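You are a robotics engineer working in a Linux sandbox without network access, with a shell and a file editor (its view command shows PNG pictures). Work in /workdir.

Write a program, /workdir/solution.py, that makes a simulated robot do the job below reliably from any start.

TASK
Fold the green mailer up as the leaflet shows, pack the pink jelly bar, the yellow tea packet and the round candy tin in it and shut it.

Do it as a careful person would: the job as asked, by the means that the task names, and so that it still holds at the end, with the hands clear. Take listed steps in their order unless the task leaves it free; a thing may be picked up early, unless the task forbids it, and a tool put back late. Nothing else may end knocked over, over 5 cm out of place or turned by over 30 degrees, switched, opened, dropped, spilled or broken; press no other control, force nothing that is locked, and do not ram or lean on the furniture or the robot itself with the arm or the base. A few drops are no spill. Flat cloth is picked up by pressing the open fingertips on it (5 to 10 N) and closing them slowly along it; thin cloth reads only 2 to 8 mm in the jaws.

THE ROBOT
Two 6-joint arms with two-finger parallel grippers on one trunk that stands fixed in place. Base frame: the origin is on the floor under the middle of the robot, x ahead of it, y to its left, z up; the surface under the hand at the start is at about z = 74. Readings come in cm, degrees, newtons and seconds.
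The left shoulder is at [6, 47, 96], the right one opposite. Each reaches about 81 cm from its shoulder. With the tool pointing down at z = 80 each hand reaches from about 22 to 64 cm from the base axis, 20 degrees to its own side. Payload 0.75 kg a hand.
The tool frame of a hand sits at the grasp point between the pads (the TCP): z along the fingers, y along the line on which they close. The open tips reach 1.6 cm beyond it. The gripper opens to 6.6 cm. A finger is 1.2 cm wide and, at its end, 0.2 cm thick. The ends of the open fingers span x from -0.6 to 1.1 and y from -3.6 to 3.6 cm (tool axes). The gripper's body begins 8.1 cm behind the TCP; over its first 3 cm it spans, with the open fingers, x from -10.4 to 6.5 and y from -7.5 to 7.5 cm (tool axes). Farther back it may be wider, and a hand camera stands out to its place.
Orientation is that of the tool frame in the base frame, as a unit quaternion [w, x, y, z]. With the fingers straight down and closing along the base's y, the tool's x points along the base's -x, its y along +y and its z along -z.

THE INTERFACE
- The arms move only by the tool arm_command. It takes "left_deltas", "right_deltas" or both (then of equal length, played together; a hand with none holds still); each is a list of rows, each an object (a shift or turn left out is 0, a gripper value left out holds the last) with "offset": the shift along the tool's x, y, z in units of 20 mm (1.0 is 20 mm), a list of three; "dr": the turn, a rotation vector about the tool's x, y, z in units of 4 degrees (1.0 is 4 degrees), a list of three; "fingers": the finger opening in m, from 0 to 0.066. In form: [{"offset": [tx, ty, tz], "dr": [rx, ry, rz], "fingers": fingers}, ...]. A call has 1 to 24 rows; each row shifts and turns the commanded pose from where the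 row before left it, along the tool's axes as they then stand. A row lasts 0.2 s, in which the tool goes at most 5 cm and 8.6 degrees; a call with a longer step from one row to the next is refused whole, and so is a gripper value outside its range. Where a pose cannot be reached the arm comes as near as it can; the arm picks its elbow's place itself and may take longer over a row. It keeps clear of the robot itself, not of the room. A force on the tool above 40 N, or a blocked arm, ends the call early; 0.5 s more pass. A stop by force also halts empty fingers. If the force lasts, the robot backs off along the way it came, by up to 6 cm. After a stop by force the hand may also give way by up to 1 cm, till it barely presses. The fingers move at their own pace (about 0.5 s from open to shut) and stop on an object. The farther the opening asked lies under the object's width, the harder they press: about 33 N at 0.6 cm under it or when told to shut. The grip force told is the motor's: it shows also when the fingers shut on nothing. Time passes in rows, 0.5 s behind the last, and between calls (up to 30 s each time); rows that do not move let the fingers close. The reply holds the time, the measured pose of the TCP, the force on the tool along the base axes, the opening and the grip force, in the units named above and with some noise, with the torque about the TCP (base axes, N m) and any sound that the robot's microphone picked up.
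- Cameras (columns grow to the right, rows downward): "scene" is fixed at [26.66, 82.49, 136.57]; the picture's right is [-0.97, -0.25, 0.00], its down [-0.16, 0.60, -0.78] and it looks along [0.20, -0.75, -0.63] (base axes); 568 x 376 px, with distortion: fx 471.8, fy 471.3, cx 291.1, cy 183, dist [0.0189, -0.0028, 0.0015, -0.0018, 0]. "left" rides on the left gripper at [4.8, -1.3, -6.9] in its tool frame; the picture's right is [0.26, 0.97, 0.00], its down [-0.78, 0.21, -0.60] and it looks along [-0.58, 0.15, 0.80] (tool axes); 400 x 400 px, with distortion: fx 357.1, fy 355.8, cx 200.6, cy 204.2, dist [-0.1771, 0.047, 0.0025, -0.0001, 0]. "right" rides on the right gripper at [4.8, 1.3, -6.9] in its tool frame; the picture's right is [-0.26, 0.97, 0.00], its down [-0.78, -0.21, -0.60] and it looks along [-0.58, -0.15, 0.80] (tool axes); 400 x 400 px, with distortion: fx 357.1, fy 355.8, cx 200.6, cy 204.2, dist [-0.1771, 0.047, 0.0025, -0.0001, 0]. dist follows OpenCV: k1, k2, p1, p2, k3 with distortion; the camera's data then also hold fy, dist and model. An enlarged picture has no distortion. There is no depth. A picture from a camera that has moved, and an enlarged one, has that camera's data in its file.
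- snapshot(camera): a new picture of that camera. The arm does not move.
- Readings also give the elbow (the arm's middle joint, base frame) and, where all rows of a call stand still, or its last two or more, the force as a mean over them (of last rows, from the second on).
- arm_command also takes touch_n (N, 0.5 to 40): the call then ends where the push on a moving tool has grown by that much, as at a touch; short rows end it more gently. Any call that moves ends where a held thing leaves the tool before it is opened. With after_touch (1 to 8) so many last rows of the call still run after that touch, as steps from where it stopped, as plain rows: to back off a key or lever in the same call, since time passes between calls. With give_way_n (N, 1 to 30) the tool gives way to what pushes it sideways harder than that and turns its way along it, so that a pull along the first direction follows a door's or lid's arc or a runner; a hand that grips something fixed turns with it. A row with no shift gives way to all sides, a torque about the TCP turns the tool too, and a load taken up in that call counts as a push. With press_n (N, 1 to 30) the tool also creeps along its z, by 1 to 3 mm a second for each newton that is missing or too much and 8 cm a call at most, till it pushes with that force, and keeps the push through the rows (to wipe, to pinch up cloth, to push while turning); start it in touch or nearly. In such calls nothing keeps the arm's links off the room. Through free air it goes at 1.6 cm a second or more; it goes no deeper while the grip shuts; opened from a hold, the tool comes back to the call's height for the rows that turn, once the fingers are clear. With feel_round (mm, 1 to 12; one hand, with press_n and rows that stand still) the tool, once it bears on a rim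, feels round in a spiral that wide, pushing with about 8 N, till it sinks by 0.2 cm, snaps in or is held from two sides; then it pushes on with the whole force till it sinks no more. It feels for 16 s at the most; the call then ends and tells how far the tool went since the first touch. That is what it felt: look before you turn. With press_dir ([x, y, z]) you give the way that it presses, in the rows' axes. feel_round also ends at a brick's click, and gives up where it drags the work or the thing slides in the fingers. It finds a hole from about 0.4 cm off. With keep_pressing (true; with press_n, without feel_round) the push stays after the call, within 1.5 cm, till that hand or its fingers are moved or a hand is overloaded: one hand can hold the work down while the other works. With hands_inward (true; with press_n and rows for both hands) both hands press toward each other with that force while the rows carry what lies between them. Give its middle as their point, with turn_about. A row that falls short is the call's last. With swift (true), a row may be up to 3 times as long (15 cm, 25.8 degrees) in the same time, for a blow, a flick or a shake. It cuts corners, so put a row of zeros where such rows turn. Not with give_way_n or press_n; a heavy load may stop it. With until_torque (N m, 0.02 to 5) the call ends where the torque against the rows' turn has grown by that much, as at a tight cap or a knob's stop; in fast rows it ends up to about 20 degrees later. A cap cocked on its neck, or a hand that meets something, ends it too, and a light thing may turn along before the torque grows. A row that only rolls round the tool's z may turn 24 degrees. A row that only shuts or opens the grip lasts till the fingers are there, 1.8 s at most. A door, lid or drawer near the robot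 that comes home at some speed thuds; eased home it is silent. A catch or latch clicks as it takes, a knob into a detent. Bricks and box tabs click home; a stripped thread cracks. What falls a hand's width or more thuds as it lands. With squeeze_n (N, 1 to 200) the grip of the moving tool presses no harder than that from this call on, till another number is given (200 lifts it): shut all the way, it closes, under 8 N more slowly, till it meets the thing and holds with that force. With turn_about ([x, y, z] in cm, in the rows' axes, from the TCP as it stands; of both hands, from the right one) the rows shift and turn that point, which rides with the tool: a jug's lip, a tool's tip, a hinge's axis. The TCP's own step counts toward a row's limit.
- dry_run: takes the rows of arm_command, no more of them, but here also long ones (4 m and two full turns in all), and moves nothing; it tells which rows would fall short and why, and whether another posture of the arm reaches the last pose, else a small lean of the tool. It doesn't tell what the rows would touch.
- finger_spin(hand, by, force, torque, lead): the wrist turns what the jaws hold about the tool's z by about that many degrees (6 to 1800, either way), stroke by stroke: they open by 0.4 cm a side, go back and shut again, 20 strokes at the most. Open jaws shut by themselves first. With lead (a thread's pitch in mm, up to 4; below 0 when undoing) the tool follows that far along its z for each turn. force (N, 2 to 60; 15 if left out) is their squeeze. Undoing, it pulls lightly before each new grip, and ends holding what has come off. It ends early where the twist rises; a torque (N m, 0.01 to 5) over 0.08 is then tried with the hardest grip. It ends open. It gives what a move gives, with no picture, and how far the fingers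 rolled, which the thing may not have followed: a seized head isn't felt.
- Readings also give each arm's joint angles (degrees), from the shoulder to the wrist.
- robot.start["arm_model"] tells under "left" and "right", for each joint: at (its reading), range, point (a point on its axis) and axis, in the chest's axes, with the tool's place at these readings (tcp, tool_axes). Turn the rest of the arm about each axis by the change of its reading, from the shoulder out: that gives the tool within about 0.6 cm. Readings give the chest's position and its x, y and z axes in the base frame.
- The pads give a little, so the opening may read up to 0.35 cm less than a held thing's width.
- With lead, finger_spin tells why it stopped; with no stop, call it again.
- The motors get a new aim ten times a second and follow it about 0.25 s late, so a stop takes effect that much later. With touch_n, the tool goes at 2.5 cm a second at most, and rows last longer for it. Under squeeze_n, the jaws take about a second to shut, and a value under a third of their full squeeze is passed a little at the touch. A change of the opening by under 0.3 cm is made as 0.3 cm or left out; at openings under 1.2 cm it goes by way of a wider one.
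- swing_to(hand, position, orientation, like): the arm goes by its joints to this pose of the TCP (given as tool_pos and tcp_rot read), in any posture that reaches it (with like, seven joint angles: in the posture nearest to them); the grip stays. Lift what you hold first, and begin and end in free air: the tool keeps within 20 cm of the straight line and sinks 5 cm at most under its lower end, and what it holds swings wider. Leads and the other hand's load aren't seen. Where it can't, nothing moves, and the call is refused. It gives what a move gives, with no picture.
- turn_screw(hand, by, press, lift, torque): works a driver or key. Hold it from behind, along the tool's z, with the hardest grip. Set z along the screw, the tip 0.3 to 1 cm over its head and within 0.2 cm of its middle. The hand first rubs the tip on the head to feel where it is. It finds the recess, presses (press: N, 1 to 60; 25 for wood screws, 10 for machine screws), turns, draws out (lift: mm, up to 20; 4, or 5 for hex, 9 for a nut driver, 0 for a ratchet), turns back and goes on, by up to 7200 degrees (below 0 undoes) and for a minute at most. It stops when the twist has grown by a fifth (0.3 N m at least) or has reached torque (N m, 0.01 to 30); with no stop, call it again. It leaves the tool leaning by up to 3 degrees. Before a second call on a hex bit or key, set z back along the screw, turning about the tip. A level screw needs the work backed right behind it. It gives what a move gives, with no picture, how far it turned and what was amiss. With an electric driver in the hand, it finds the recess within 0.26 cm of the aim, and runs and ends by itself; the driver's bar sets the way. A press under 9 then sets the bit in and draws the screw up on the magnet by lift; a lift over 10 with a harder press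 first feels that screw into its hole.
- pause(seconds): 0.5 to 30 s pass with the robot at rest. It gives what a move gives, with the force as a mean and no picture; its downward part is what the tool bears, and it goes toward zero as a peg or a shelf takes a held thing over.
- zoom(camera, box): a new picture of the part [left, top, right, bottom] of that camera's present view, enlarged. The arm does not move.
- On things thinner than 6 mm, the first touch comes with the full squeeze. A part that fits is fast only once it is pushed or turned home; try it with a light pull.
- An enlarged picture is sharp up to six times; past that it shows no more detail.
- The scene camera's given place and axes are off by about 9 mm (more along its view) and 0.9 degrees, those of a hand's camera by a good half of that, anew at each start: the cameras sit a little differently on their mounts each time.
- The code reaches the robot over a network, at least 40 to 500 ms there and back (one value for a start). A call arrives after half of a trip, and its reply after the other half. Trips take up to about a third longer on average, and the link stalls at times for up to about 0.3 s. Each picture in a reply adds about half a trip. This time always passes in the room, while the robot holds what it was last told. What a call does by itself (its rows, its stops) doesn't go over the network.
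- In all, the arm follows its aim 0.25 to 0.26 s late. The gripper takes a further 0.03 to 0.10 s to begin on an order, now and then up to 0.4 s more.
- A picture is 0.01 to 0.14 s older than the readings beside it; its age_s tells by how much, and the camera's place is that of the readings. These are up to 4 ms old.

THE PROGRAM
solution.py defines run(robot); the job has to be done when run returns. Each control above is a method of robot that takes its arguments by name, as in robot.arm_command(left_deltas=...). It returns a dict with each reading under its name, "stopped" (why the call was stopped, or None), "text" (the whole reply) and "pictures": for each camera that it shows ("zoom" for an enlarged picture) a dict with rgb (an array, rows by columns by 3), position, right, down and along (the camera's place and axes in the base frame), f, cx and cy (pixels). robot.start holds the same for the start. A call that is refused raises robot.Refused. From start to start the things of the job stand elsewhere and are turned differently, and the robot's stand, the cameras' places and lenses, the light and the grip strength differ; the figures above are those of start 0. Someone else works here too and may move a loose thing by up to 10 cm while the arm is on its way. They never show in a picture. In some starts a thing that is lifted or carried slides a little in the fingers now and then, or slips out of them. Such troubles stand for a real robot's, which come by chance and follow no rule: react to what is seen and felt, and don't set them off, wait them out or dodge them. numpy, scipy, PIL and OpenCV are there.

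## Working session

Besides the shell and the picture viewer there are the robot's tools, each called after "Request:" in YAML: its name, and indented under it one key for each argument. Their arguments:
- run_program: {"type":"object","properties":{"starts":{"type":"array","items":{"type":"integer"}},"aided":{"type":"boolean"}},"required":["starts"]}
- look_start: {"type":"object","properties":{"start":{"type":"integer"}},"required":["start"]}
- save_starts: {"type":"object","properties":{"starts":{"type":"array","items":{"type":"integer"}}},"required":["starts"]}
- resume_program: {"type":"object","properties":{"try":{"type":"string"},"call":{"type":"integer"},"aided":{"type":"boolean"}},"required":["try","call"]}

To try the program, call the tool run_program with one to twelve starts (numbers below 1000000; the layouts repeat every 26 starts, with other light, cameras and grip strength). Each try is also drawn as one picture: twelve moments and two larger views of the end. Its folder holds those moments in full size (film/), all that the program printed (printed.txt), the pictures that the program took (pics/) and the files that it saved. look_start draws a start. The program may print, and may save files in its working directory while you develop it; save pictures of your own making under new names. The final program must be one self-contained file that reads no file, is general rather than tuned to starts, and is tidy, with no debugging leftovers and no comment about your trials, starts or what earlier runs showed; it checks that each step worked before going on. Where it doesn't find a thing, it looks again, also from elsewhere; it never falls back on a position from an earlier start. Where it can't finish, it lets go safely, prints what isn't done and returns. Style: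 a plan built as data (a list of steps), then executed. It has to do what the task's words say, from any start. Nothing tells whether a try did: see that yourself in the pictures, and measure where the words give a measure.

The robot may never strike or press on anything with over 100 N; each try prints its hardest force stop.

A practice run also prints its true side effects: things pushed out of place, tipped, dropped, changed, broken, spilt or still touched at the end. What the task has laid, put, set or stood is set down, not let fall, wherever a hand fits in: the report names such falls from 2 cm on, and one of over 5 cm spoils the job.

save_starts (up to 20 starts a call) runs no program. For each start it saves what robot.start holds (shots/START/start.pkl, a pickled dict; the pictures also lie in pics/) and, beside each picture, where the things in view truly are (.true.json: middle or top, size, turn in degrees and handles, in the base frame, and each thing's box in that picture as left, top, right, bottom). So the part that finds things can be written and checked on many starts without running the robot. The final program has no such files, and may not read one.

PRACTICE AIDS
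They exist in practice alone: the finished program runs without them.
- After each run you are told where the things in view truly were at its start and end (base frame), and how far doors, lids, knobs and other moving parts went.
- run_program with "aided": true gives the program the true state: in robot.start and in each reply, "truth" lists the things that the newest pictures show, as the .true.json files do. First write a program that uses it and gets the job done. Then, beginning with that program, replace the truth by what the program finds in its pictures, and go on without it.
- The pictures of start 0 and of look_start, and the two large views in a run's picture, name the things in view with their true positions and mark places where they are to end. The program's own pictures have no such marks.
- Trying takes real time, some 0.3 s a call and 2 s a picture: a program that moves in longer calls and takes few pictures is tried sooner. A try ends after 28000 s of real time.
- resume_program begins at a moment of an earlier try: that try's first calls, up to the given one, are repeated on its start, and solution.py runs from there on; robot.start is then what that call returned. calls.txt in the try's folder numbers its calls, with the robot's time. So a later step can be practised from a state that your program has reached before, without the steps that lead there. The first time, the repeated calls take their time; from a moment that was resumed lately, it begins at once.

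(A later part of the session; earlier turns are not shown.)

```bash
cd /workdir && cat src/task.py
```

```text
class Packer(Lookout):
    """The steps of the job. Each begins from the mailer as last seen, so it can be tried again."""

    def __init__(self, robot):
        super().__init__(robot)
        self.attempt = 0
        self.style = None
        self.front_rest = 0
        self.items = {}

    def press(self, hand, k, force):
        self.play(press_on(hand, k, force))
        self.staying.add(hand)

    def lift(self, hand):
        self.play(lift_off(hand, self.keys[hand]))
        self.staying.discard(hand)

    def take(self, hand, style):
        self.play(pinch(hand, grip_key(hand, style, self.folds["front"])))
        self.holder, self.style, self.front_rest = hand, style, self.folds["front"]
        self.staying.add(hand)
        self.check_grip()
        self.look()
        self.regrip(hand)

    def check_grip(self):
        arm, (thin, thick) = self.arms[self.holder], (0.1, 0.5) if self.style else (0.55, 1.25)
        if not thin < arm.width < thick or arm.grip < 15:
            raise Trouble(f"the {self.holder} hand has no grip on the mailer")

    def release(self):
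        if self.holder:
            self.play(let_go(self.holder, self.keys[self.holder]))
            self.staying.discard(self.holder)
            self.holder = None

    def with_front(self, angle):
        """The holding hand's key that has the front wall at this angle."""
        k = self.keys[self.holder]
        x, _, z = key_pose(k)[:3, 1]
        return k if angle is None else about_front(k, angle - np.degrees(np.arctan2(x, z)) % 180)

    def set_front(self, angle):
        if angle is not None:
            self.follow(self.holder, [self.with_front(angle)], turn=3, rest=True)
            self.folds["front"] = angle

    def fitting(self, hand, styles):
        """Those of these ways to pinch the mailer in which the hand is clear of its other panels."""
        poses = [self.box @ key_pose(grip_key(hand, style, self.folds["front"])) for style in styles]
        gaps = np.array([self.clearance(hand, pose, 3.8, self.card_points()) for pose in poses])
        return [style for style, clear in zip(styles, gaps) if clear >= min(gaps.max(), 0.2)]

    def best_place(self, moves, hands):
        """Where these hands, keeping their places on the mailer, should draw it for these moves; and the room there."""
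        grips = {hand: self.keys[hand] for hand in hands}
        return self.spot([to(hand, k) for hand, k in grips.items()] + moves, grips)

    def bring(self, moves, followed=False):
        """With the hand that grips it, bring the mailer to where these moves have room; says whether it moved."""
        hands = [self.holder, other(self.holder)][:1 + followed]
        place, _ = self.best_place(moves, hands)
        if np.all(place == self.place()):
            return False
        self.drag(place, hands)
        return True

    def leave_for(self, moves):
        """Where a hand holds the mailer: bring it to where these moves have room, and let go."""
        if self.holder:
            self.bring(let_go(self.holder, self.keys[self.holder]) + moves)
            self.release()
            self.look()

    def make_room(self, moves):
        """Leave the mailer standing free where these moves have room."""
        def merit(option):
            k = grip_key(*option, self.folds["front"])
            here, there = self.room(pinch(option[0], k)), self.spot(pinch(option[0], k) + moves, {option[0]: k})[1]
            return min(4 * here, here + 0.5, there, 1.8) - options.index(option) / 60

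        self.leave_for(moves)
        for slack in (0.3, 0.6, 1.0):
            if self.room(moves) >= min(1.3, self.spot(moves)[1]) - slack:
                break
            options = [(hand, style) for hand in HANDS for style in self.fitting(hand, LEANING + UPRIGHT)]
            self.take(*max(options, key=merit))
            self.leave_for(moves)

    def hold(self, hand, work, styles, wall=None):
        """Have this hand hold the mailer in one of these ways, with the front wall at this angle, at a place where
        the moves that work(grip) gives have room."""
        def taking(style):
            rest = self.front_rest if self.holder else self.folds["front"]
            return pinch(hand, grip_key(hand, style, rest)) + [along(hand, [grip_key(hand, style, wall or rest)])]

        def working(k):
            return [along(hand, [k])] + work(k)

        grips = {style: grip_key(hand, style, wall or self.folds["front"]) for style in self.fitting(hand, styles)}
        rooms = {style: min(self.spot(working(k))[1], 1.6) for style, k in grips.items()}
        style = max(grips, key=lambda style: rooms[style] - styles.index(style) / 12)
        k, enough = grips[style], min(rooms[style] - 0.4, 0.6)
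        if self.holder != hand or self.style not in styles or self.best_place(working(self.with_front(wall)), [hand])[1] < enough:
            self.leave_for(taking(style) + work(k))
            if self.room(taking(style)) < 0.6 or self.spot(working(k), {hand: k})[1] < enough:
                self.make_room(taking(style) + work(k))
                self.make_room(taking(style))
            self.take(hand, style)
            self.set_front(wall)
        self.check_grip()
        self.regrip(hand)
        moved_it = self.bring(working(self.with_front(wall)))
        if wall and abs(wall - self.folds["front"]) > 3:
            self.set_front(wall)
        if moved_it:
            self.look()

    def work(self, holder, moves, styles, wall=None):
        """Hold the mailer and make these moves, which are worked out anew from the last look."""
        self.hold(holder, moves, styles, wall)
        self.play(moves(self.keys[holder]))

    def explore(self):
        for hand in HANDS:
            self.arms.settle(hand)
        views = [View(self.robot.snapshot(camera=name)["pictures"][name]) for name in ("scene", *HANDS)]
        place, seen = find_blank(views, (38, 5), 28, range(-180, 180, 4))
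        if seen < 300:
            for hand in HANDS:
                self.park(hand)
            raise Trouble("the flat mailer is not found")
        self.box = standing(place)
        self.leaflet_x = max(59, self.card_points()[:, 0].max())
        views = self.calibrate()
        self.table_x, self.leaflet_x, self.board = survey(views, self.box)
        self.things["board"] = apply(self.board, slab(BOARD))

    def slide(self, place):
        """Press the flat blank with a fingertip of each hand that reaches it and draw it toward a place."""
        way, keys = self.way_to(place), {}
        for hand in HANDS:
            options = [press_on(hand, mirror(key((x, y, 0), 0, (5, lean)), side_of(hand)), 9)
                       for x, y in DRAW_BY for lean in (12, 27, 40)]
            rooms = [min(self.hand_rooms(hand, moves, way).min(), 1.5) - n / 40 for n, moves in enumerate(options)]
            if max(rooms) > -0.4:
                keys[hand] = options[np.argmax(rooms)]
        if len(keys) < 2:
            hand = "right" if "right" in keys else "left"
            keys = {hand: press_on(hand, mirror(key((3, 0, 0), 0, (5, 20)), side_of(hand)), 9)}
            place = np.r_[place[:2], self.place()[2]]
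        for hand, moves in keys.items():
            self.play(moves)
        self.drag(place, list(keys), 0)
        for hand in keys:
            self.lift(hand)

    def start_front(self):
        push, down = (12, 2.5) if self.folds["front"] > 6 else ((12, 5), (13, 3.5), (13, 6.5))[self.attempt % 3]
        moves = press_on("left", HOLD_FLAT, 18) + flick_front(push, down) + press_on("left", HOLD_FRONT, 15) + crease_front()
        for enough in (1.2, 0.6, 0.3, 0):
            place, _ = self.spot(moves, None, range(-5, 21, 5), enough)
            if np.all(place == self.place()):
                break
            self.slide(place)
            self.look()
        self.press("left", HOLD_FLAT, 22)
        self.look()
        self.play(flick_front(push, down))
        self.lift("left")

    def crease_front(self):
        self.press("left", HOLD_FRONT, 15)
        self.look()
        self.play(crease_front())
        self.lift("left")

    def raise_back(self):
        self.hold("right", lambda grip: under_lid(grip) + press_on("right", HOLD_BACK, 15) + raise_back(),
                  LEANING, self.folds["front"] + 8)
        self.play(under_lid(self.keys["right"]))
        self.release()
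        self.press("right", HOLD_BACK, 15)
        self.play(raise_back())
        self.lift("right")

    def crease_back(self):
        def pressing(lean):
            return [to("right", back_key(112, lean)), along("right", [back_key(160, lean)])]

        rest, hold = self.folds["back"], press_on("right", HOLD_STRIP, 16)
        self.make_room(hold + lay_back(rest) + pressing(40) + ease_back())
        self.press("right", HOLD_STRIP, 16)
        self.play(lay_back(self.folds["back"]))
        self.staying.add("left")
        self.lift("right")
        self.look({"back": 145})
        start = self.folds["back"]
        lean = max((32, 40, 48, 24, 56), key=lambda lean: min(self.room(pressing(lean)), 1))
        self.play([to("right", back_key(start - 25, lean)), along("right", [back_key(start, lean)], step=1.0)])
        for stage in range(1, 12):
            self.follow("right", [back_key(start + 3 * stage, lean, min(4 + 1.5 * stage, 20))] * 2, step=1.0)
            tip = apply(inverse(self.box) @ self.arms["right"].true, cuboid((-0.35, 0.85), (-0.2, 0.2), TIP[2:]))
            pressed = np.degrees(np.arctan2(tip[:, 2] - CARD, tip[:, 0] - 5.15)).max()
            if pressed > 157 + 2 * self.attempt or np.linalg.norm(self.arms["right"].force) > 34:
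                break
        self.follow("right", [back_key(start, lean), back_key(start - 25, lean)], step=1.0)
        self.press("right", HOLD_STRIP, 16)
        self.play(ease_back())
        self.staying.discard("left")
        self.lift("right")
        self.folds.update({"left back ear": -20, "right back ear": -20})

    def fold_ears(self, hand):
        def moves(_):
            ears = [(end, self.folds[wall], self.folds[f"{hand} {wall} ear"]) for end, wall in ((1, "back"), (-1, "front"))]
            return sum((fold_ear(hand, end, 87 if end < 0 else wall, ear) for end, wall, ear in ears if ear < 84), [])

        self.work(other(hand), moves, LEANING, 87)

    def start_side(self, side):
        """Roll the mailer onto this side's strip, which starts the outer wall's fold."""
        def moves(grip):
            return rock("left", grip, side_of(side), 62 + 3 * min(self.attempt, 3))

        wall = self.front_rest + 4 if self.holder and not self.fixed else None
        self.hold("left", moves, UPRIGHT if side == "left" else LEANING, wall)
        self.make_way("left", [], self.card_points()[::9] + 14 * UP)
        self.play(moves(self.keys["left"]))

    def roll_side(self, hand):
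        outer, slope = np.cumsum([self.folds[f"{hand} {part}"] for part in ("outer", "top", "inner")])[[0, 2]]
        first, then = (raise_strip(hand), curl_strip(hand)) if slope < 125 else (take_curled(hand, outer, slope), [])
        if self.folds["back"] < 87:
            first = right_back(hand, self.folds["back"]) + first
        rest = then + roll_strip(hand) + close_strip(hand) + seat_tab(hand) + leave_strip(hand)
        whole = self.spot([to(other(hand), grip_key(other(hand), *ASIDE, 88))] + first + rest)[1] > 0.4
        self.hold(other(hand), lambda _: first + rest * int(whole), ASIDE, 88.5)
        self.play(first)
        if not whole:
            self.bring(rest, followed=True)
        self.arms.text = ""
        self.play(then + roll_strip(hand))
        for opening in (0.8, 0.7, 0.85, 0.8):
            with suppress(Stopped):
                self.play(close_strip(hand))
                if self.arms[hand].width < 1.2:
                    self.play(seat_tab(hand, opening))
            if "click" in self.arms.text:
                break
            self.play(lower_strip(hand, self.arms[hand].width + 0.3))
        self.play(leave_strip(hand))

    def open_lid(self):
        self.work("left", lambda _: open_lid("right", self.folds["lid"]), ASIDE + LEANING[:3])

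    def fold_flap(self):
        self.work("left", lambda _: fold_flap("right", self.folds["lid"]), BY_SIDE)

    def bend_wing(self, hand):
        def moves(_):
            return bend_wing(hand, self.folds["lid"], self.folds[hand + " wing"])

        self.hold(other(hand), lambda grip: moves(grip) + fold_wing(hand, self.folds["lid"]), BY_SIDE)
        self.play(moves(None))

    def fold_wing(self, hand):
        self.work(other(hand), lambda _: fold_wing(hand, self.folds["lid"], self.folds[hand + " wing"]), BY_SIDE)

    def shut_lid(self):
        def tip():
            return tip_lid("left", self.folds["lid"], self.folds["flap"])

        for hand in HANDS:
            if self.folds[hand + " wing"] < 82:
                self.fold_wing(hand)
                self.look({hand + " wing": 92})
        rest = shut_lid("left") + press_lid("left")
        self.hold("right", lambda grip: let_go("right", grip) + tip() + rest, BY_SIDE)
        self.play(tip())
        self.release()
        self.folds.update(lid=25, flap=124)
        self.park("right")
        self.play(rest)

    def level_at(self, point):
        """The height of what a thing at this point would stand on."""
        if np.all(np.abs(apply(inverse(self.board), point)[:2]) < np.array(BOARD[:2]) / 2):
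            return TABLE_Z + BOARD[2]
        return TABLE_Z + CARD * np.all(np.abs(apply(inverse(self.box), point)[:2]) < (5.15, 7.6))

    def note(self, view, name, near, span):
        """Look for an item in a view and keep its pose; says whether it is there."""
        pose = find_item(view, name, near, span, self.level_at(near))
        if pose is not None and pose[2, 3] != self.level_at(pose[:3, 3]):
            pose = find_item(view, name, pose[:3, 3], 4, self.level_at(pose[:3, 3]))
        if pose is not None:
            self.items[name] = pose
            self.things[name] = apply(pose, slab(ITEMS[name]))
        return pose is not None

    def find(self, name):
        """Look from above: over the board, on the way to the mailer, and round them; says whether the item is seen."""
        board, box = self.board[:3, 3], self.box[:3, 3]
        round_board = [board + shift for shift in ((-10, 0, 0), (10, 0, 0), (0, -12, 0))]
        for target, first in product((board, (board + box) / 2, box, *round_board), (0, 5)):
            with suppress(Trouble):
                self.turn_to("right", target, FROM_ABOVE[first:])
                view = self.shot("right")
                for neighbour in set(ITEMS) - set(self.packed) - {name}:
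                    self.note(view, neighbour, target, 20)
                if self.note(view, name, target, 20):
                    return True
        return False

    def grasp(self, name):
        """The hand's pose for the best of the ways to take an item."""
        arm, size = self.arms["right"], ITEMS[name]
        cloud = np.vstack([self.card_points(), *(points for thing, points in self.things.items() if thing not in (name, "board"))])
        options = []
        for turn, tilt in product(range(0, 360, 20 if name == "candy tin" else 180), (0, -10, 10, -18, 18)):
            hold = frame(rx(np.radians(tilt)), (0, 0, 0.4 + abs(tilt) / 20)) @ key_pose(item_key(0, 0, -0.4, 0))
            pose = self.items[name] @ frame(rz(np.radians(turn))) @ hold
            if all(arm.allows(arm.kin.solve(frame(p=up * UP) @ pose), OPEN) for up in (0, 8)):
                twist = abs(np.degrees(arm.kin.solve(pose)[5]))
                clear = min(self.clearance("right", pose, min(size[1] + 2.2, OPEN), cloud), 0.8)
                options.append((clear - abs(tilt) / 20 - (twist / 160) ** 4 - gap(arm.true, pose)[1] / 600, pose))
        if not options:
            raise Trouble(f"the {name} is out of reach")
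        return max(options, key=lambda option: option[0])[1]

    def pick(self, name):
        """Come down on an item, looking at it on the way, and lift it."""
        arm, size = self.arms["right"], ITEMS[name]
        self.idle.discard("right")
        pose = self.grasp(name)
        for _ in range(5):
            self.reach("right", frame(p=5 * UP) @ pose, OPEN)
            if not self.note(self.shot("right"), name, self.items[name][:3, 3], 5) and not self.find(name):
                raise Trouble(f"the {name} is gone")
            pose = self.grasp(name)
            if np.all(np.array(gap(arm.true, frame(p=5 * UP) @ pose)) < (1.5, 22)):
                break
        else:
            raise Trouble(f"the {name} does not lie still")
        opening = min(size[1] + 2.2, OPEN)
        self.arms.play({"right": line(arm.true, frame(p=2.5 * UP) @ pose, 1.5) + line(frame(p=2.5 * UP) @ pose, pose, 1.0)},
                       {"right": opening})
        self.arms.play({"right": [pose] * 2}, {"right": 0}, rest=False, squeeze_n=10 if name == "candy tin" else 4.5)
        for _ in range(3):
            if arm.width > size[1] + 0.1:
                self.arms.take(self.robot.pause(seconds=1))
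        self.things.pop(name)
        self.arms.play({"right": line(pose, frame(p=2.5 * UP) @ pose, 1.3)}, rest=False)

    def check_held(self, name):
        if not -0.7 < self.arms["right"].width - ITEMS[name][1] < 0.5:
            raise Trouble(f"the {name} is not in the hand")

    def carry_in(self, name, y, level):
        size = ITEMS[name]
        self.pick(name)
        self.check_held(name)
        body = apply(inverse(key_pose(item_key(0, 0, 0, 0))), block(size))
        self.load["right"] = hull_planes(body), body
        self.staying.add("right")
        self.look()
        for move in put_in(size, y, level):
            if self.arms["right"].opening == 0:
                self.check_held(name)
            self.play([move])
        self.load.clear()
        self.staying.discard("right")

    def inside(self, pose):
        return pose is not None and np.all(np.abs(apply(inverse(self.box), pose[:3, 3])[:2]) < (3.2, 6.2))

    def seen_inside(self, name, level):
        self.turn_to("right", self.box[:3, 3], FROM_ABOVE)
        return self.inside(find_item(self.shot("right"), name, self.box[:3, 3], 8, TABLE_Z + level))

    def pack(self, name, y, level):
        if name not in self.packed:
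            self.make_room(put_in(ITEMS[name], y, level) + pinch("left", grip_key("left", *BY_SIDE, 90)))
            if not self.find(name):
                raise Trouble(f"the {name} is not found")
            if not self.inside(self.items[name]):
                self.carry_in(name, y, level)
            self.packed.append(name)
        if not self.seen_inside(name, level) and self.find(name) and not self.inside(self.items[name]):
            self.packed.remove(name)
            raise Trouble(f"the {name} lies outside the mailer")
        self.things.pop(name, None)

    def check(self, goal):
        """Look at the folds that a step should have made; gives what is amiss, or None."""
        for ways in (LOOKS, LOOKS[::-1]):
            self.look({name: expected for name, (expected, _, _) in goal.items()}, ways)
            faults = [name for name, (_, low, high) in goal.items() if not low <= self.folds[name] <= high]
            if not faults:
                break
        else:
            return f"the {faults[0]} panel stands at {self.folds[faults[0]]:.0f} degrees"
        for side in HANDS:
            if f"{side} top" in goal:
                self.fixed |= {name: goal[name][0] for name in locked(side)} | dict.fromkeys(["front", "back", *ears(side)], 90)
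                self.folds |= self.fixed
                self.front_rest = 90

    def back_off(self, hand):
        """Open the fingers a little and draw the hand away from whatever it touches."""
        arm = self.arms[hand]
        start, inward = arm.true, unit((arm.kin.shoulder - arm.true[:3, 3]) * [1, 1, 0])
        for shift in (UP - 6 * start[:3, 2], 6 * UP, 5 * UP + 3 * inward, 5 * UP + (3, 0, 0)):
            with suppress(Trouble):
                self.arms.play({hand: [start] * 3 + line(start, frame(p=shift) @ start, 1.5)},
                               {hand: arm.width + 2}, squeeze_n=200)
                break
        self.idle.add(hand)

    def let_all_go(self):
        for hand in sorted(set(HANDS) - self.idle, key=lambda hand: hand in self.staying):
            self.back_off(hand)
        self.holder = None
        self.staying.clear()
        self.load.clear()


def locked(side):
    """A side wall that has not locked springs back, so its outer panel tells."""
    return {f"{side} outer": (90, 83, 98), f"{side} top": (81, -10, 125), f"{side} inner": (98, -10, 135)}


def ears(side):
    return {f"{side} {wall} ear": (89, 83, 125) for wall in ("front", "back")}


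# Each step: what it does, its method and arguments, and the folds that must be seen after it (expected, least, most).
PLAN = [
    ("find the mailer and the board", Packer.explore, (), {}),
    ("start the front wall's fold", Packer.start_front, (), {"front": (23, 16, 110)}),
    ("fold the front wall up", Packer.crease_front, (), {"front": (77, 62, 100)}),
    ("start the back wall's fold", Packer.raise_back, (), {"back": (40, 28, 100)}),
    ("fold the back wall up", Packer.crease_back, (), {"back": (89, 82, 97)}),
    ("fold the left ears in", Packer.fold_ears, ("left",), ears("left")),
    ("fold the right ears in", Packer.fold_ears, ("right",), ears("right")),
    ("start the right side wall's fold", Packer.start_side, ("right",), {"right outer": (25, 16, 100)}),
    ("roll the right side wall in and lock it", Packer.roll_side, ("right",), locked("right")),
    ("lean the lid back", Packer.open_lid, (), {"lid": (-14, -30, -6)}),
    ("start the left side wall's fold", Packer.start_side, ("left",), {"left outer": (25, 16, 100)}),
    ("roll the left side wall in and lock it", Packer.roll_side, ("left",), locked("left")),
    ("pack the jelly bar", Packer.pack, ("jelly bar", 2.8, CARD), {}),
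    ("pack the tea packet", Packer.pack, ("tea packet", -2.3, CARD), {}),
    ("pack the candy tin", Packer.pack, ("candy tin", 0, 2.1), {}),
    ("fold the flap in", Packer.fold_flap, (), {"flap": (57, 40, 80)}),
    ("start the right wing's fold", Packer.bend_wing, ("right",), {"right wing": (43, 30, 110)}),
    ("fold the right wing in", Packer.fold_wing, ("right",), {"right wing": (92, 84, 115)}),
    ("start the left wing's fold", Packer.bend_wing, ("left",), {"left wing": (43, 30, 110)}),
    ("fold the left wing in", Packer.fold_wing, ("left",), {"left wing": (92, 84, 115)}),
    ("shut the lid", Packer.shut_lid, (), {"lid": (90, 85, 100), "flap": (88, 80, 130)}),
]


def carry_out(packer, step, arguments, goal):
    """Try a step a few times; gives what was amiss the last time, or None once it has worked."""
    for packer.attempt in range(7):
        try:
            if packer.attempt and packer.board is not None and not packer.check(goal) and goal:
                return None
            step(packer, *arguments)
            if goal and (fault := packer.check(goal)):
                raise Trouble(fault)
            return None
        except (Trouble, packer.robot.Refused) as trouble:
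            amiss = trouble
            packer.let_all_go()
    return amiss


def run(robot):
    packer = Packer(robot)
    for number, (_, *step) in enumerate(PLAN):
        if amiss := carry_out(packer, *step):
            print(f"Stopped: {amiss}. Not done: " + "; ".join(words for words, *_ in PLAN[number:]) + ".")
            break
    for hand in HANDS:
        with suppress(Trouble):
            packer.park(hand)
```

```bash
cd /workdir && cat src/ops.py; cat t_k3.py t_k2.py
```

```text
# A move is (hand, keys, options). With options None the hand travels through free air to its one key.
def cos(a):
    return np.cos(np.radians(a))


def sin(a):
    return np.sin(np.radians(a))


def to(hand, k):
    return hand, [k], None


def along(hand, keys, **options):
    return hand, list(keys), options


def press_on(hand, k, force):
    """Set a fingertip on the flat card and hold it down."""
    k = set_on(k, CARD, force)
    return [to(hand, moved(k, 2 * UP)), along(hand, [moved(k), k], step=0.8, rest=True)]


def lift_off(hand, k):
    return [along(hand, [moved(k), moved(k, 2.2 * UP)], step=1.0)]


def on_wall(end, radius, angle, y, off=0.0):
    """A point by the front (end -1) or back (end 1) wall, off cm outside its plane."""
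    return end * (5.15 + radius * cos(angle) + off * sin(angle)), y, CARD / 2 + radius * sin(angle) - off * cos(angle)


def flick_front(push, down):
    """Set a fingertip on the table before the front wall, push against its edge and take it up along its arc."""
    def at(angle, out=0.0, push=0, down=0):
        radial, onward = np.array([[-cos(angle), 0, sin(angle)], [sin(angle), 0, cos(angle)]])
        k = set_on(key((-5.15 + 0.3 * min(angle / 30, 1), -6.3, 0), 90, (-3, -28), OPEN, 1), 0)
        return moved(k, (5.9 + out) * radial, -radial * push - UP * down + onward * min(angle / 5, 3.5) * (push > 0))

    return [to("right", moved(at(0, 0.8), (0, 1, 1.3))),
            along("right", [moved(at(0, 0.8), (0, 1, 0), -UP * down), at(0, 0, 3, down), at(0, 0, push / 2, down), at(0, 0, push, down / 2)], step=0.5),
            along("right", [at(a, 0, np.interp(a, (30, 55), (push, 6))) for a in (0, 3, 6, 9, 12, 16, 20, *range(25, 66, 5))]),
            along("right", [at(65, 1.2), at(40, 2)])]


def crease_front():
    def at(radius, angle, back=-6, opening=3.5):
        return key(on_wall(-1, radius, angle, -5), 90, (back, -36), opening, 1)

    return [to("right", at(7, 12, -3, OPEN)),
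            along("right", [at(5.4, 14, -3, OPEN), at(4.6, 32, -8, OPEN), at(4.2, 55, -10, OPEN), at(4.2, 90, -8, 5)], step=1.2),
            along("right", [at(4.4, a) for a in (104, 119, 134, 149, 153)], step=1.2),
            along("right", [at(4.7, 130), at(5.2, 95), at(8, 80)], step=2)]


def about_front(k, angle):
    """The key turned inward about the front wall's crease."""
    return turned(k, (-5.15, 0, CARD / 2), (0, angle, 0))


# Ways to pinch the front wall: the fingertips' y and z, and the hand's lean and roll. BY_SIDE pinches a side wall.
LEANING = [(4.5, 2.8, 35, -90), (2.0, 3.0, 35, -90), (2.0, 3.2, 35, 90), (2.0, 2.8, 20, -90), (2.0, 2.8, 20, 90)]
UPRIGHT = [(2.0, 2.8, 0, -90), (2.0, 2.8, -12, -90)]
ASIDE = [(2.2, 4.15, 48, -90)]
BY_SIDE = [()]


def grip_key(hand, style, wall):
    if not style:
        return mirror(key((-0.8, 8.0, 4.0), 180, (-38, 0)), side_of(hand))
    y, z, lean, roll = style
    return about_front(mirror(key((-5.15, y, z), roll, (0, lean)), side_of(hand)), wall - 90)


def drawn_back(k, distance, opening):
    return moved(k, -distance * key_pose(k)[:3, 2], opening=opening)


def pinch(hand, k):
    return [to(hand, drawn_back(k, 5.5, 3.8)), along(hand, [moved(k, opening=3.8), moved(k, opening=2), k, k], rest=True)]


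def let_go(hand, k):
    return [along(hand, [k, moved(k, opening=3.4), drawn_back(k, 5.5, 3.4)])]


def lid_key(a, y=4.8, radius=11.8):
    return key(on_wall(1, radius, a, y), max(18 - a * 1.05, -80), (-15 + min(a, 60) * 0.25, 53 + min(a, 40) * 0.35), OPEN, 1)


def under_lid(grip):
    at = lid_key
    raised = turned(turned(grip, (25.9, 0, 0), (0, 9, 0)), (25.9, -6, 0), (4, 0, 0))
    return [to("left", moved(at(0, 14), 1.5 * UP)), along("right", [raised]),
            along("left", [at(1.5, 14), at(1.5, 9), at(2)]), along("right", [grip])]


def raise_back():
    at = lid_key
    return [along("left", [at(a) for a in (8, 18, 32, 48)], step=2), along("left", [at(a) for a in (63, 75, 85, 93)], step=2),
            along("left", [at(a, 4) for a in (75, 55, 40)] + [at(38, 15)], step=3)]


def lay_back(rest):
    def at(a, y=3.8):
        return lid_key(a, y, 12.8)

    return [to("left", at(rest - 14, 15)), along("left", [at(rest - 14), at(rest + 5)], step=2),
            along("left", [at(a) for a in np.linspace(rest + 5, 105, 5)[1:]] + [lid_key(120)], step=2),
            along("left", [lid_key(132), lid_key(141, radius=10.8), lid_key(149, radius=10)], step=2)]


def back_key(angle, lean, force=0):
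    slant = (180 - angle) / 2
    return key(on_wall(1, 4.8, angle, -4.5, 0.15), 0, (5, -lean), push=(-force * sin(slant), 0, -force * cos(slant)))


def ease_back():
    return [along("left", [lid_key(a) for a in (125, 105, 88, 74)] + [lid_key(74, 15)], step=3)]


DRAW_BY = (0, 11), (3, 11), (-3, 11), (8, 10), (0, 17), (-3, 17), (15, 6), (-8, 10)
HOLD_FLAT = key((3, -5.3, 0), 0, (12, 32))
HOLD_FRONT = key((3.7, 3, 0), 0, (15, 32))
HOLD_BACK = key((-1, -2.5, 0), 180, (-12, -38))
HOLD_STRIP = key((0, -15.5, 0), 90, (0, -42), OPEN)


def fold_in(hand, place, start, spare):
    """Sweep a panel inward with one finger, and squeeze it against the panel that it hangs on till the fingers are
    spare cm apart. place(angle, depth, reach, opening) gives the key for a fingertip so far from their crease."""
    def at(angle, radius, behind=1.3):
        depth = radius * sin(angle) - 0.2 * cos(angle)
        return place(angle, depth, radius * cos(angle) + 0.6 * sin(angle), max(depth + 0.15 + behind, 0))

    shut = place(180, spare / 2 + 0.2, -2.8, spare)
    return [to(hand, at(start - 28, 5.4)),
            along(hand, [at(a, 3.25) for a in np.linspace(start - 24, 72, 8)], step=1.0),
            along(hand, [at(100, 3.1, 1.0), at(125, 3.0, 0.5)], step=1.0),
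            along(hand, [at(150, 2.9, 0.1)] + [shut] * 4, step=1.2),
            along(hand, [at(140, 3.0, 0.8), at(100, 3.3), at(65, 5.3, 1.2)], step=2)]


def from_side(hand, end, hinge, heights, leans, pivot, tilt, tip_first=0):
    """For fold_in on an upright crease of a panel that stands at the front (end -1) or back (end 1),
    tilted outward about a pivot this high."""
    def place(angle, depth, reach, opening):
        height, lean = (np.interp(angle, (70, 165), ends) for ends in (heights, leans))
        trail = end * np.interp(angle, (-35, 0, 28, 60), (0, tip_first, tip_first, 0))
        k = key((end * (5.15 - depth), hinge + reach, height), -90, (trail, lean), opening, -end)
        return mirror(turned(k, (end * 5.15, 0, pivot), (0, end * tilt, 0)), side_of(hand))

    return place


def fold_ear(hand, end, wall, start=0):
    return fold_in(hand, from_side(hand, end, 8.0, (1.8, 2.8), (42, 57), CARD / 2, 90 - wall, 14 * (end > 0)), start, 0.85)


def right_back(hand, start):
    """Push the back wall upright from behind with the outer finger."""
    def at(angle, away=0):
        k = drawn_back(key(on_wall(1, 4.4, 90, 7.0, 0.15), -90, (0, 55), OPEN, 1), away, OPEN)
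        return mirror(turned(k, (5.15, 0, CARD / 2), (0, 90 - angle, 0)), side_of(hand))

    return [to(hand, at(start - 12, 4)), along(hand, [at(start - 12), at(96), at(96), at(start - 8), at(start - 8, 4)], step=1.0)]


def fold_wing(hand, lid, start=42):
    return fold_in(hand, from_side(hand, 1, 7.2, (10.6, 11.3), (62, 70), 5.95, -lid), start, 0)


def bend_wing(hand, lid, start=0, most=88):
    def at(angle, opening=0, away=0):
        k = drawn_back(key((5.15, 7.2 + 2.9, 5.95 + 5.9), -90, (0, 46)), away, opening)
        k = turned(turned(k, (5.15, 7.2, 0), (0, 0, angle)), (5.15, 0, 5.95), (0, -lid, 0))
        return mirror(k, side_of(hand))

    back = 0.56 * most - 6
    return [to(hand, at(start, 5, 4.5)), along(hand, [at(start, 5), at(start, 2), at(start), at(start)], rest=True),
            along(hand, [at(a) for a in np.linspace(start, most, 8)[1:]]),
            along(hand, [at(a) for a in np.linspace(most, back, 4)[1:]] + [at(back, 3), at(back, 3, 4.5)], step=2)]


def rock(hand, grip, side, top=55):
    def at(angle):
        return turned(moved(grip, -0.2 * UP * (angle > 0)), (0, side * 8.33, 0), (-side * angle, 0, 0))

    return [along(hand, [at(a) for a in np.linspace(0, top, 7)[1:]], step=2),
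            along(hand, [at(a) for a in np.linspace(top, 0, 5)[1:]], step=3),
            along(hand, [moved(grip, opening=1.6)] * 3 + [grip] * 3, rest=True)]


def strip_key(hand, y, z, lean, roll, opening=0, push=0):
    """The inner finger's tip by a side wall."""
    return mirror(key((-0.6, y, z), roll, (-4 - (roll + 174) / 15, lean), opening, 1, (0, 0, -push)), side_of(hand))


def astride(hand, y, z, outer_z, outer_y=8.45, push=0):
    lean = np.degrees(np.arctan2(z - outer_z, outer_y - y))
    return strip_key(hand, y, z, lean, -172 + 0.6 * lean, min(np.hypot(z - outer_z, outer_y - y), OPEN), push)


def raise_strip(hand):
    def at(angle, radius, lean):
        return strip_key(hand, 8.33 + radius * cos(angle), 0.15 + radius * sin(angle), lean, -174 + 1.8 * lean)

    return [to(hand, at(7, 14, 40)),
            along(hand, [at(8, 10.5, 40), at(25, 10, 42), at(45, 9.8, 40), at(65, 9.6, 35), at(85, 9.6, 28)], step=2)]


def curl_strip(hand):
    def at(angle, radius, lean, opening=0):
        return strip_key(hand, 8.0 + radius * cos(angle), 5.95 + radius * sin(angle), lean, -174 + 1.8 * lean, opening)

    return [along(hand, [at(110, 3.8, 24), at(135, 4.0, 15, 3), astride(hand, 4.2, 7.8, 6.3, 10.7),
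                         astride(hand, 3.7, 6.4, 4.5, 9.9), astride(hand, 3.6, 5.8, 4.2, 8.6)], step=1.2)]


def take_curled(hand, outer, slope):
    """Come astride a strip that is curled already, its inner wall at this slope, and set its outer wall up."""
    def at(part, spare=0.15):
        a, b = outer + part * (90 - outer), slope + part * (185 - slope)
        y, z = 8.33 + 5.8 * cos(a) + 0.6 * cos(b - 50), 0.15 + 5.8 * sin(a) + 0.6 * sin(b - 50)
        return astride(hand, y + 3.5 * cos(b) + spare * sin(b), z + 3.5 * sin(b) - spare * cos(b),
                       0.15 + 4.3 * sin(a) - spare * cos(a), 8.33 + 4.3 * cos(a) + spare * sin(a))

    return [to(hand, drawn_back(at(0, 0.8), 3.5, at(0, 0.8)[OPENING])),
            along(hand, [at(0, 0.8), at(0), at(0.33), at(0.67), at(1), astride(hand, 3.6, 5.8, 4.2, 8.6)], step=1.0)]


def roll_strip(hand):
    return [along(hand, [astride(hand, 3.7, 4.8, 3.7), astride(hand, 4.0, 3.6, 3.1), astride(hand, 4.5, 2.5, 2.5),
                         astride(hand, 5.2, 1.5, 1.7)], step=0.8)]


def close_strip(hand):
    return [along(hand, [astride(hand, 6.0, 1.7, 1.9), astride(hand, 6.8, 2.1, 2.2, 8.4), astride(hand, 7.5, 2.6, 2.6, 8.2),
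                         astride(hand, 7.5, 2.8, 2.8, 8.2)], step=0.6)]


def seat_tab(hand, opening=0.8):
    def at(z, push):
        return astride(hand, 7.9 - opening / 2, z, z, 7.9 + opening / 2, push)

    return [along(hand, [at(3.4, 0)] * 2), along(hand, [at(2.2, 8), at(1.4, 10)], step=0.4)]


def lower_strip(hand, width):
    return [along(hand, [astride(hand, 8.45 - width, 2.6, 2.6), astride(hand, 8.45 - width, 1.4, 1.6)])]


def leave_strip(hand):
    return [along(hand, [astride(hand, 6.4, 2.6, 2.6, 9.6), astride(hand, 6.4, 8, 7.3, 9.6)], step=2)]


def on_lid(angle, s, y, off=0.0):
    """A point s cm from the lid's crease and off cm outside its plane; the lid stands upright at angle 0."""
    return 5.15 - s * sin(angle) + off * cos(angle), y, 5.95 + s * cos(angle) + off * sin(angle)


def open_lid(hand, start=0, end=-50):
    def at(angle, off=-0.4):
        return mirror(key(on_lid(angle, 8, 4.5, off), -130, (-30 - 0.3 * angle, 42)), side_of(hand))

    return [to(hand, at(start, -2.5)), along(hand, [at(a) for a in np.linspace(start, end, 5)], step=2),
            along(hand, [at(end / 2), at(0, -1)], step=3)]


def on_flap(lid, flap, d, y, off=0.0):
    x, _, z = on_lid(lid, 9.85, y)
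    return x - d * sin(lid + flap) + off * cos(lid + flap), y, z + d * cos(lid + flap) + off * sin(lid + flap)


def fold_flap(hand, lid, most=112):
    def at(angle, y=4.2, opening=0):
        k = key((5.15, y, 5.95 + 9.85 + 2.8), 90, (0, 82), opening)
        k = turned(turned(k, (5.15, 0, 5.95 + 9.85), (0, -angle, 0)), (5.15, 0, 5.95), (0, -lid, 0))
        return mirror(k, side_of(hand))

    back = 0.56 * most - 6
    return [to(hand, at(0, 9.5, 5)), along(hand, [at(0, opening=5), at(0, opening=2), at(0), at(0)], rest=True),
            along(hand, [at(a) for a in np.linspace(0, most, 9)[1:]]),
            along(hand, [at(a) for a in np.linspace(most, back, 4)[1:]] + [at(back, opening=3), at(back, 9.5, 3)], step=2)]


def lid_grip(hand, lid, flap, d=3.2, s=6.6, off=0.15):
    """One fingertip on the flap, d cm from their crease, and the other on the lid."""
    front, back = np.array(on_flap(lid, flap, d, 0.5, off)), np.array(on_lid(lid, s, 0.5, off))
    x, _, z = back - front
    k = key(back, -90, (0, 20), np.hypot(x, z), 1)
    return mirror(turned(k, back, (0, -np.degrees(np.arctan2(z, x)), 0)), side_of(hand))


def tip_lid(hand, lid, flap, most=124):
    def at(*place):
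        return lid_grip(hand, *place)

    return [to(hand, at(lid, flap, 3.0, 8.0, 1.3)),
            along(hand, [at(lid, flap, 3.2, 7.8), at(lid + 14, flap + 8, 3.2, 7.4), at(14, 85, 3.2, 6.8)], step=1.0),
            along(hand, [at(20, 105), at(24, most), at(25, most)], step=1.0)]


def shut_lid(hand, most=124):
    def at(*place):
        return lid_grip(hand, *place)

    return [along(hand, [at(a, most) for a in (34, 42, 50)], step=1.0), along(hand, [at(58, most), at(66, most)], step=0.8)]


def press_lid(hand):
    def at(angle, s, pitch, opening, off=0.15, push=0):
        point = on_lid(angle, s, 0.5, off)
        return mirror(turned(key(point, -90, (0, 20), opening, 1, (0, 0, -push)), point, (0, -pitch, 0)), side_of(hand))

    return [along(hand, [at(69, 6.6, 24, 3.9), at(72, 6.8, 8, 5)], step=0.8),
            along(hand, [at(80, 7, -4, 5.5), at(90, 7, -8, 5.5, push=4), at(93, 7, -8, 5.5, push=8)], step=0.6),
            along(hand, [at(90, 7, -8, 5.5), at(90, 7, -8, 5.5, 4)], step=0.8)]


def item_key(x, y, z, opening):
    return key((x, y, z + 0.4), 180, (-22, 0), opening)


def put_in(size, y, level):
    """Lower a held thing into the mailer, slide it up to the back wall and let go."""
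    def at(x, z, opening=0):
        return item_key(x, y, level + z, opening)

    x, wide = min(4.2 - size[0] / 2, 1.0), size[1] + 0.6
    last = x + (1.1 if size[0] > 7 else 0)
    return [to("right", at(x, 8.5 - level)), along("right", [at(x, 3), at(x, 0.6), at(last, 0.4), at(last, -0.1)], step=1.2, rest=True),
            along("right", [at(last, -0.1, wide)], grip=wide), along("right", [at(x, 8.5 - level, wide)], step=2.5, squeeze_n=200)]
"""python t_k3.py RUN_startN STEP [LAST]: kinematic run from a saved state"""
import os
os.environ['OMP_NUM_THREADS']='1'
from t_kin import *
class T(Kin):
    loud=True
    def spot(s,moves,*a):
        p,r=super().spot(moves,*a)
        if s.loud: print('  spot',sys._getframe(1).f_code.co_name,sys._getframe(2).f_code.co_name,s.place().round(),'->',p,round(r,1),s.why(p,moves,min(r+.5,1)))
        return p,r
    def take(s,h,k,*a):
        if s.loud: print('  take',h,k[:6].round(1),round(s.room(pinch(h,k)),1))
        super().take(h,k,*a)
    def drag(s,place,*a):
        if s.loud: print('  drag',s.place().round(),place,a)
        super().drag(place,*a)
    def let_all_go(s):
        print('TROUBLE',sys.exc_info()[1],[f.name for f in traceback.extract_tb(sys.exc_info()[2])][1:])
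        super().let_all_go()
def restore(run,step,cls=T):
    lay=int(run.split('start')[1])%26
    c=cls(lay,np.random.default_rng(0)); c.T=things(lay)
    state,arms,_=pickle.load(open(f'runs/{run}/state{step}.pkl','rb'))
    c.__dict__.update(state)
    for h in HANDS: c.arms[h].__dict__.update(arms[h])
    return c
def go(c,first,last):
    for c.number in range(first,last+1):
        words,step,args,goal=PLAN[c.number]; c.low=None; print('==',c.number,words)
        for c.attempt in range(3):
            try: getattr(c,step.__name__)(*args); goal and c.check(goal); break
            except Trouble as e: c.let_all_go()
        if c.low: print('low',c.low)
if __name__=='__main__':
    c=restore(sys.argv[1],int(sys.argv[2])); print('front_rest',c.front_rest,c.holder,short(c.folds))
    go(c,int(sys.argv[2]),int(sys.argv[-1]))
"""python t_k2.py LAY STEP : trace one step of the kinematic run"""
import os
os.environ['OMP_NUM_THREADS']='1'
from t_kin import *
lay,step_no=int(sys.argv[1]),int(sys.argv[2])
class T(Kin):
    def spot(s,moves,*a):
        p,r=super().spot(moves,*a)
        if s.number>=step_no: print('  spot',sys._getframe(1).f_code.co_name,sys._getframe(2).f_code.co_name,s.place().round(),'->',p,round(r,1),s.why(p,moves,min(r+.5,1)))
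        return p,r
    def take(s,h,k,*a):
        if s.number>=step_no: print('  take',h,k[:6].round(1))
        super().take(h,k,*a)
    def drag(s,place,*a):
        if s.number>=step_no: print('  drag',s.place().round(),place,a)
        super().drag(place,*a)
    def let_all_go(s):
        if s.number>=step_no: print('TROUBLE',sys.exc_info()[1],[f.name for f in traceback.extract_tb(sys.exc_info()[2])][1:])
        super().let_all_go()
import t_kin
t_kin.Kin=T
c=t_kin.dry(lay%26,int(sys.argv[3]) if len(sys.argv)>3 else step_no,lay)
print('board',c.board[:2,3],np.degrees(np.arctan2(c.board[1,0],c.board[0,0])).round(),c.table_x,c.leaflet_x)
```

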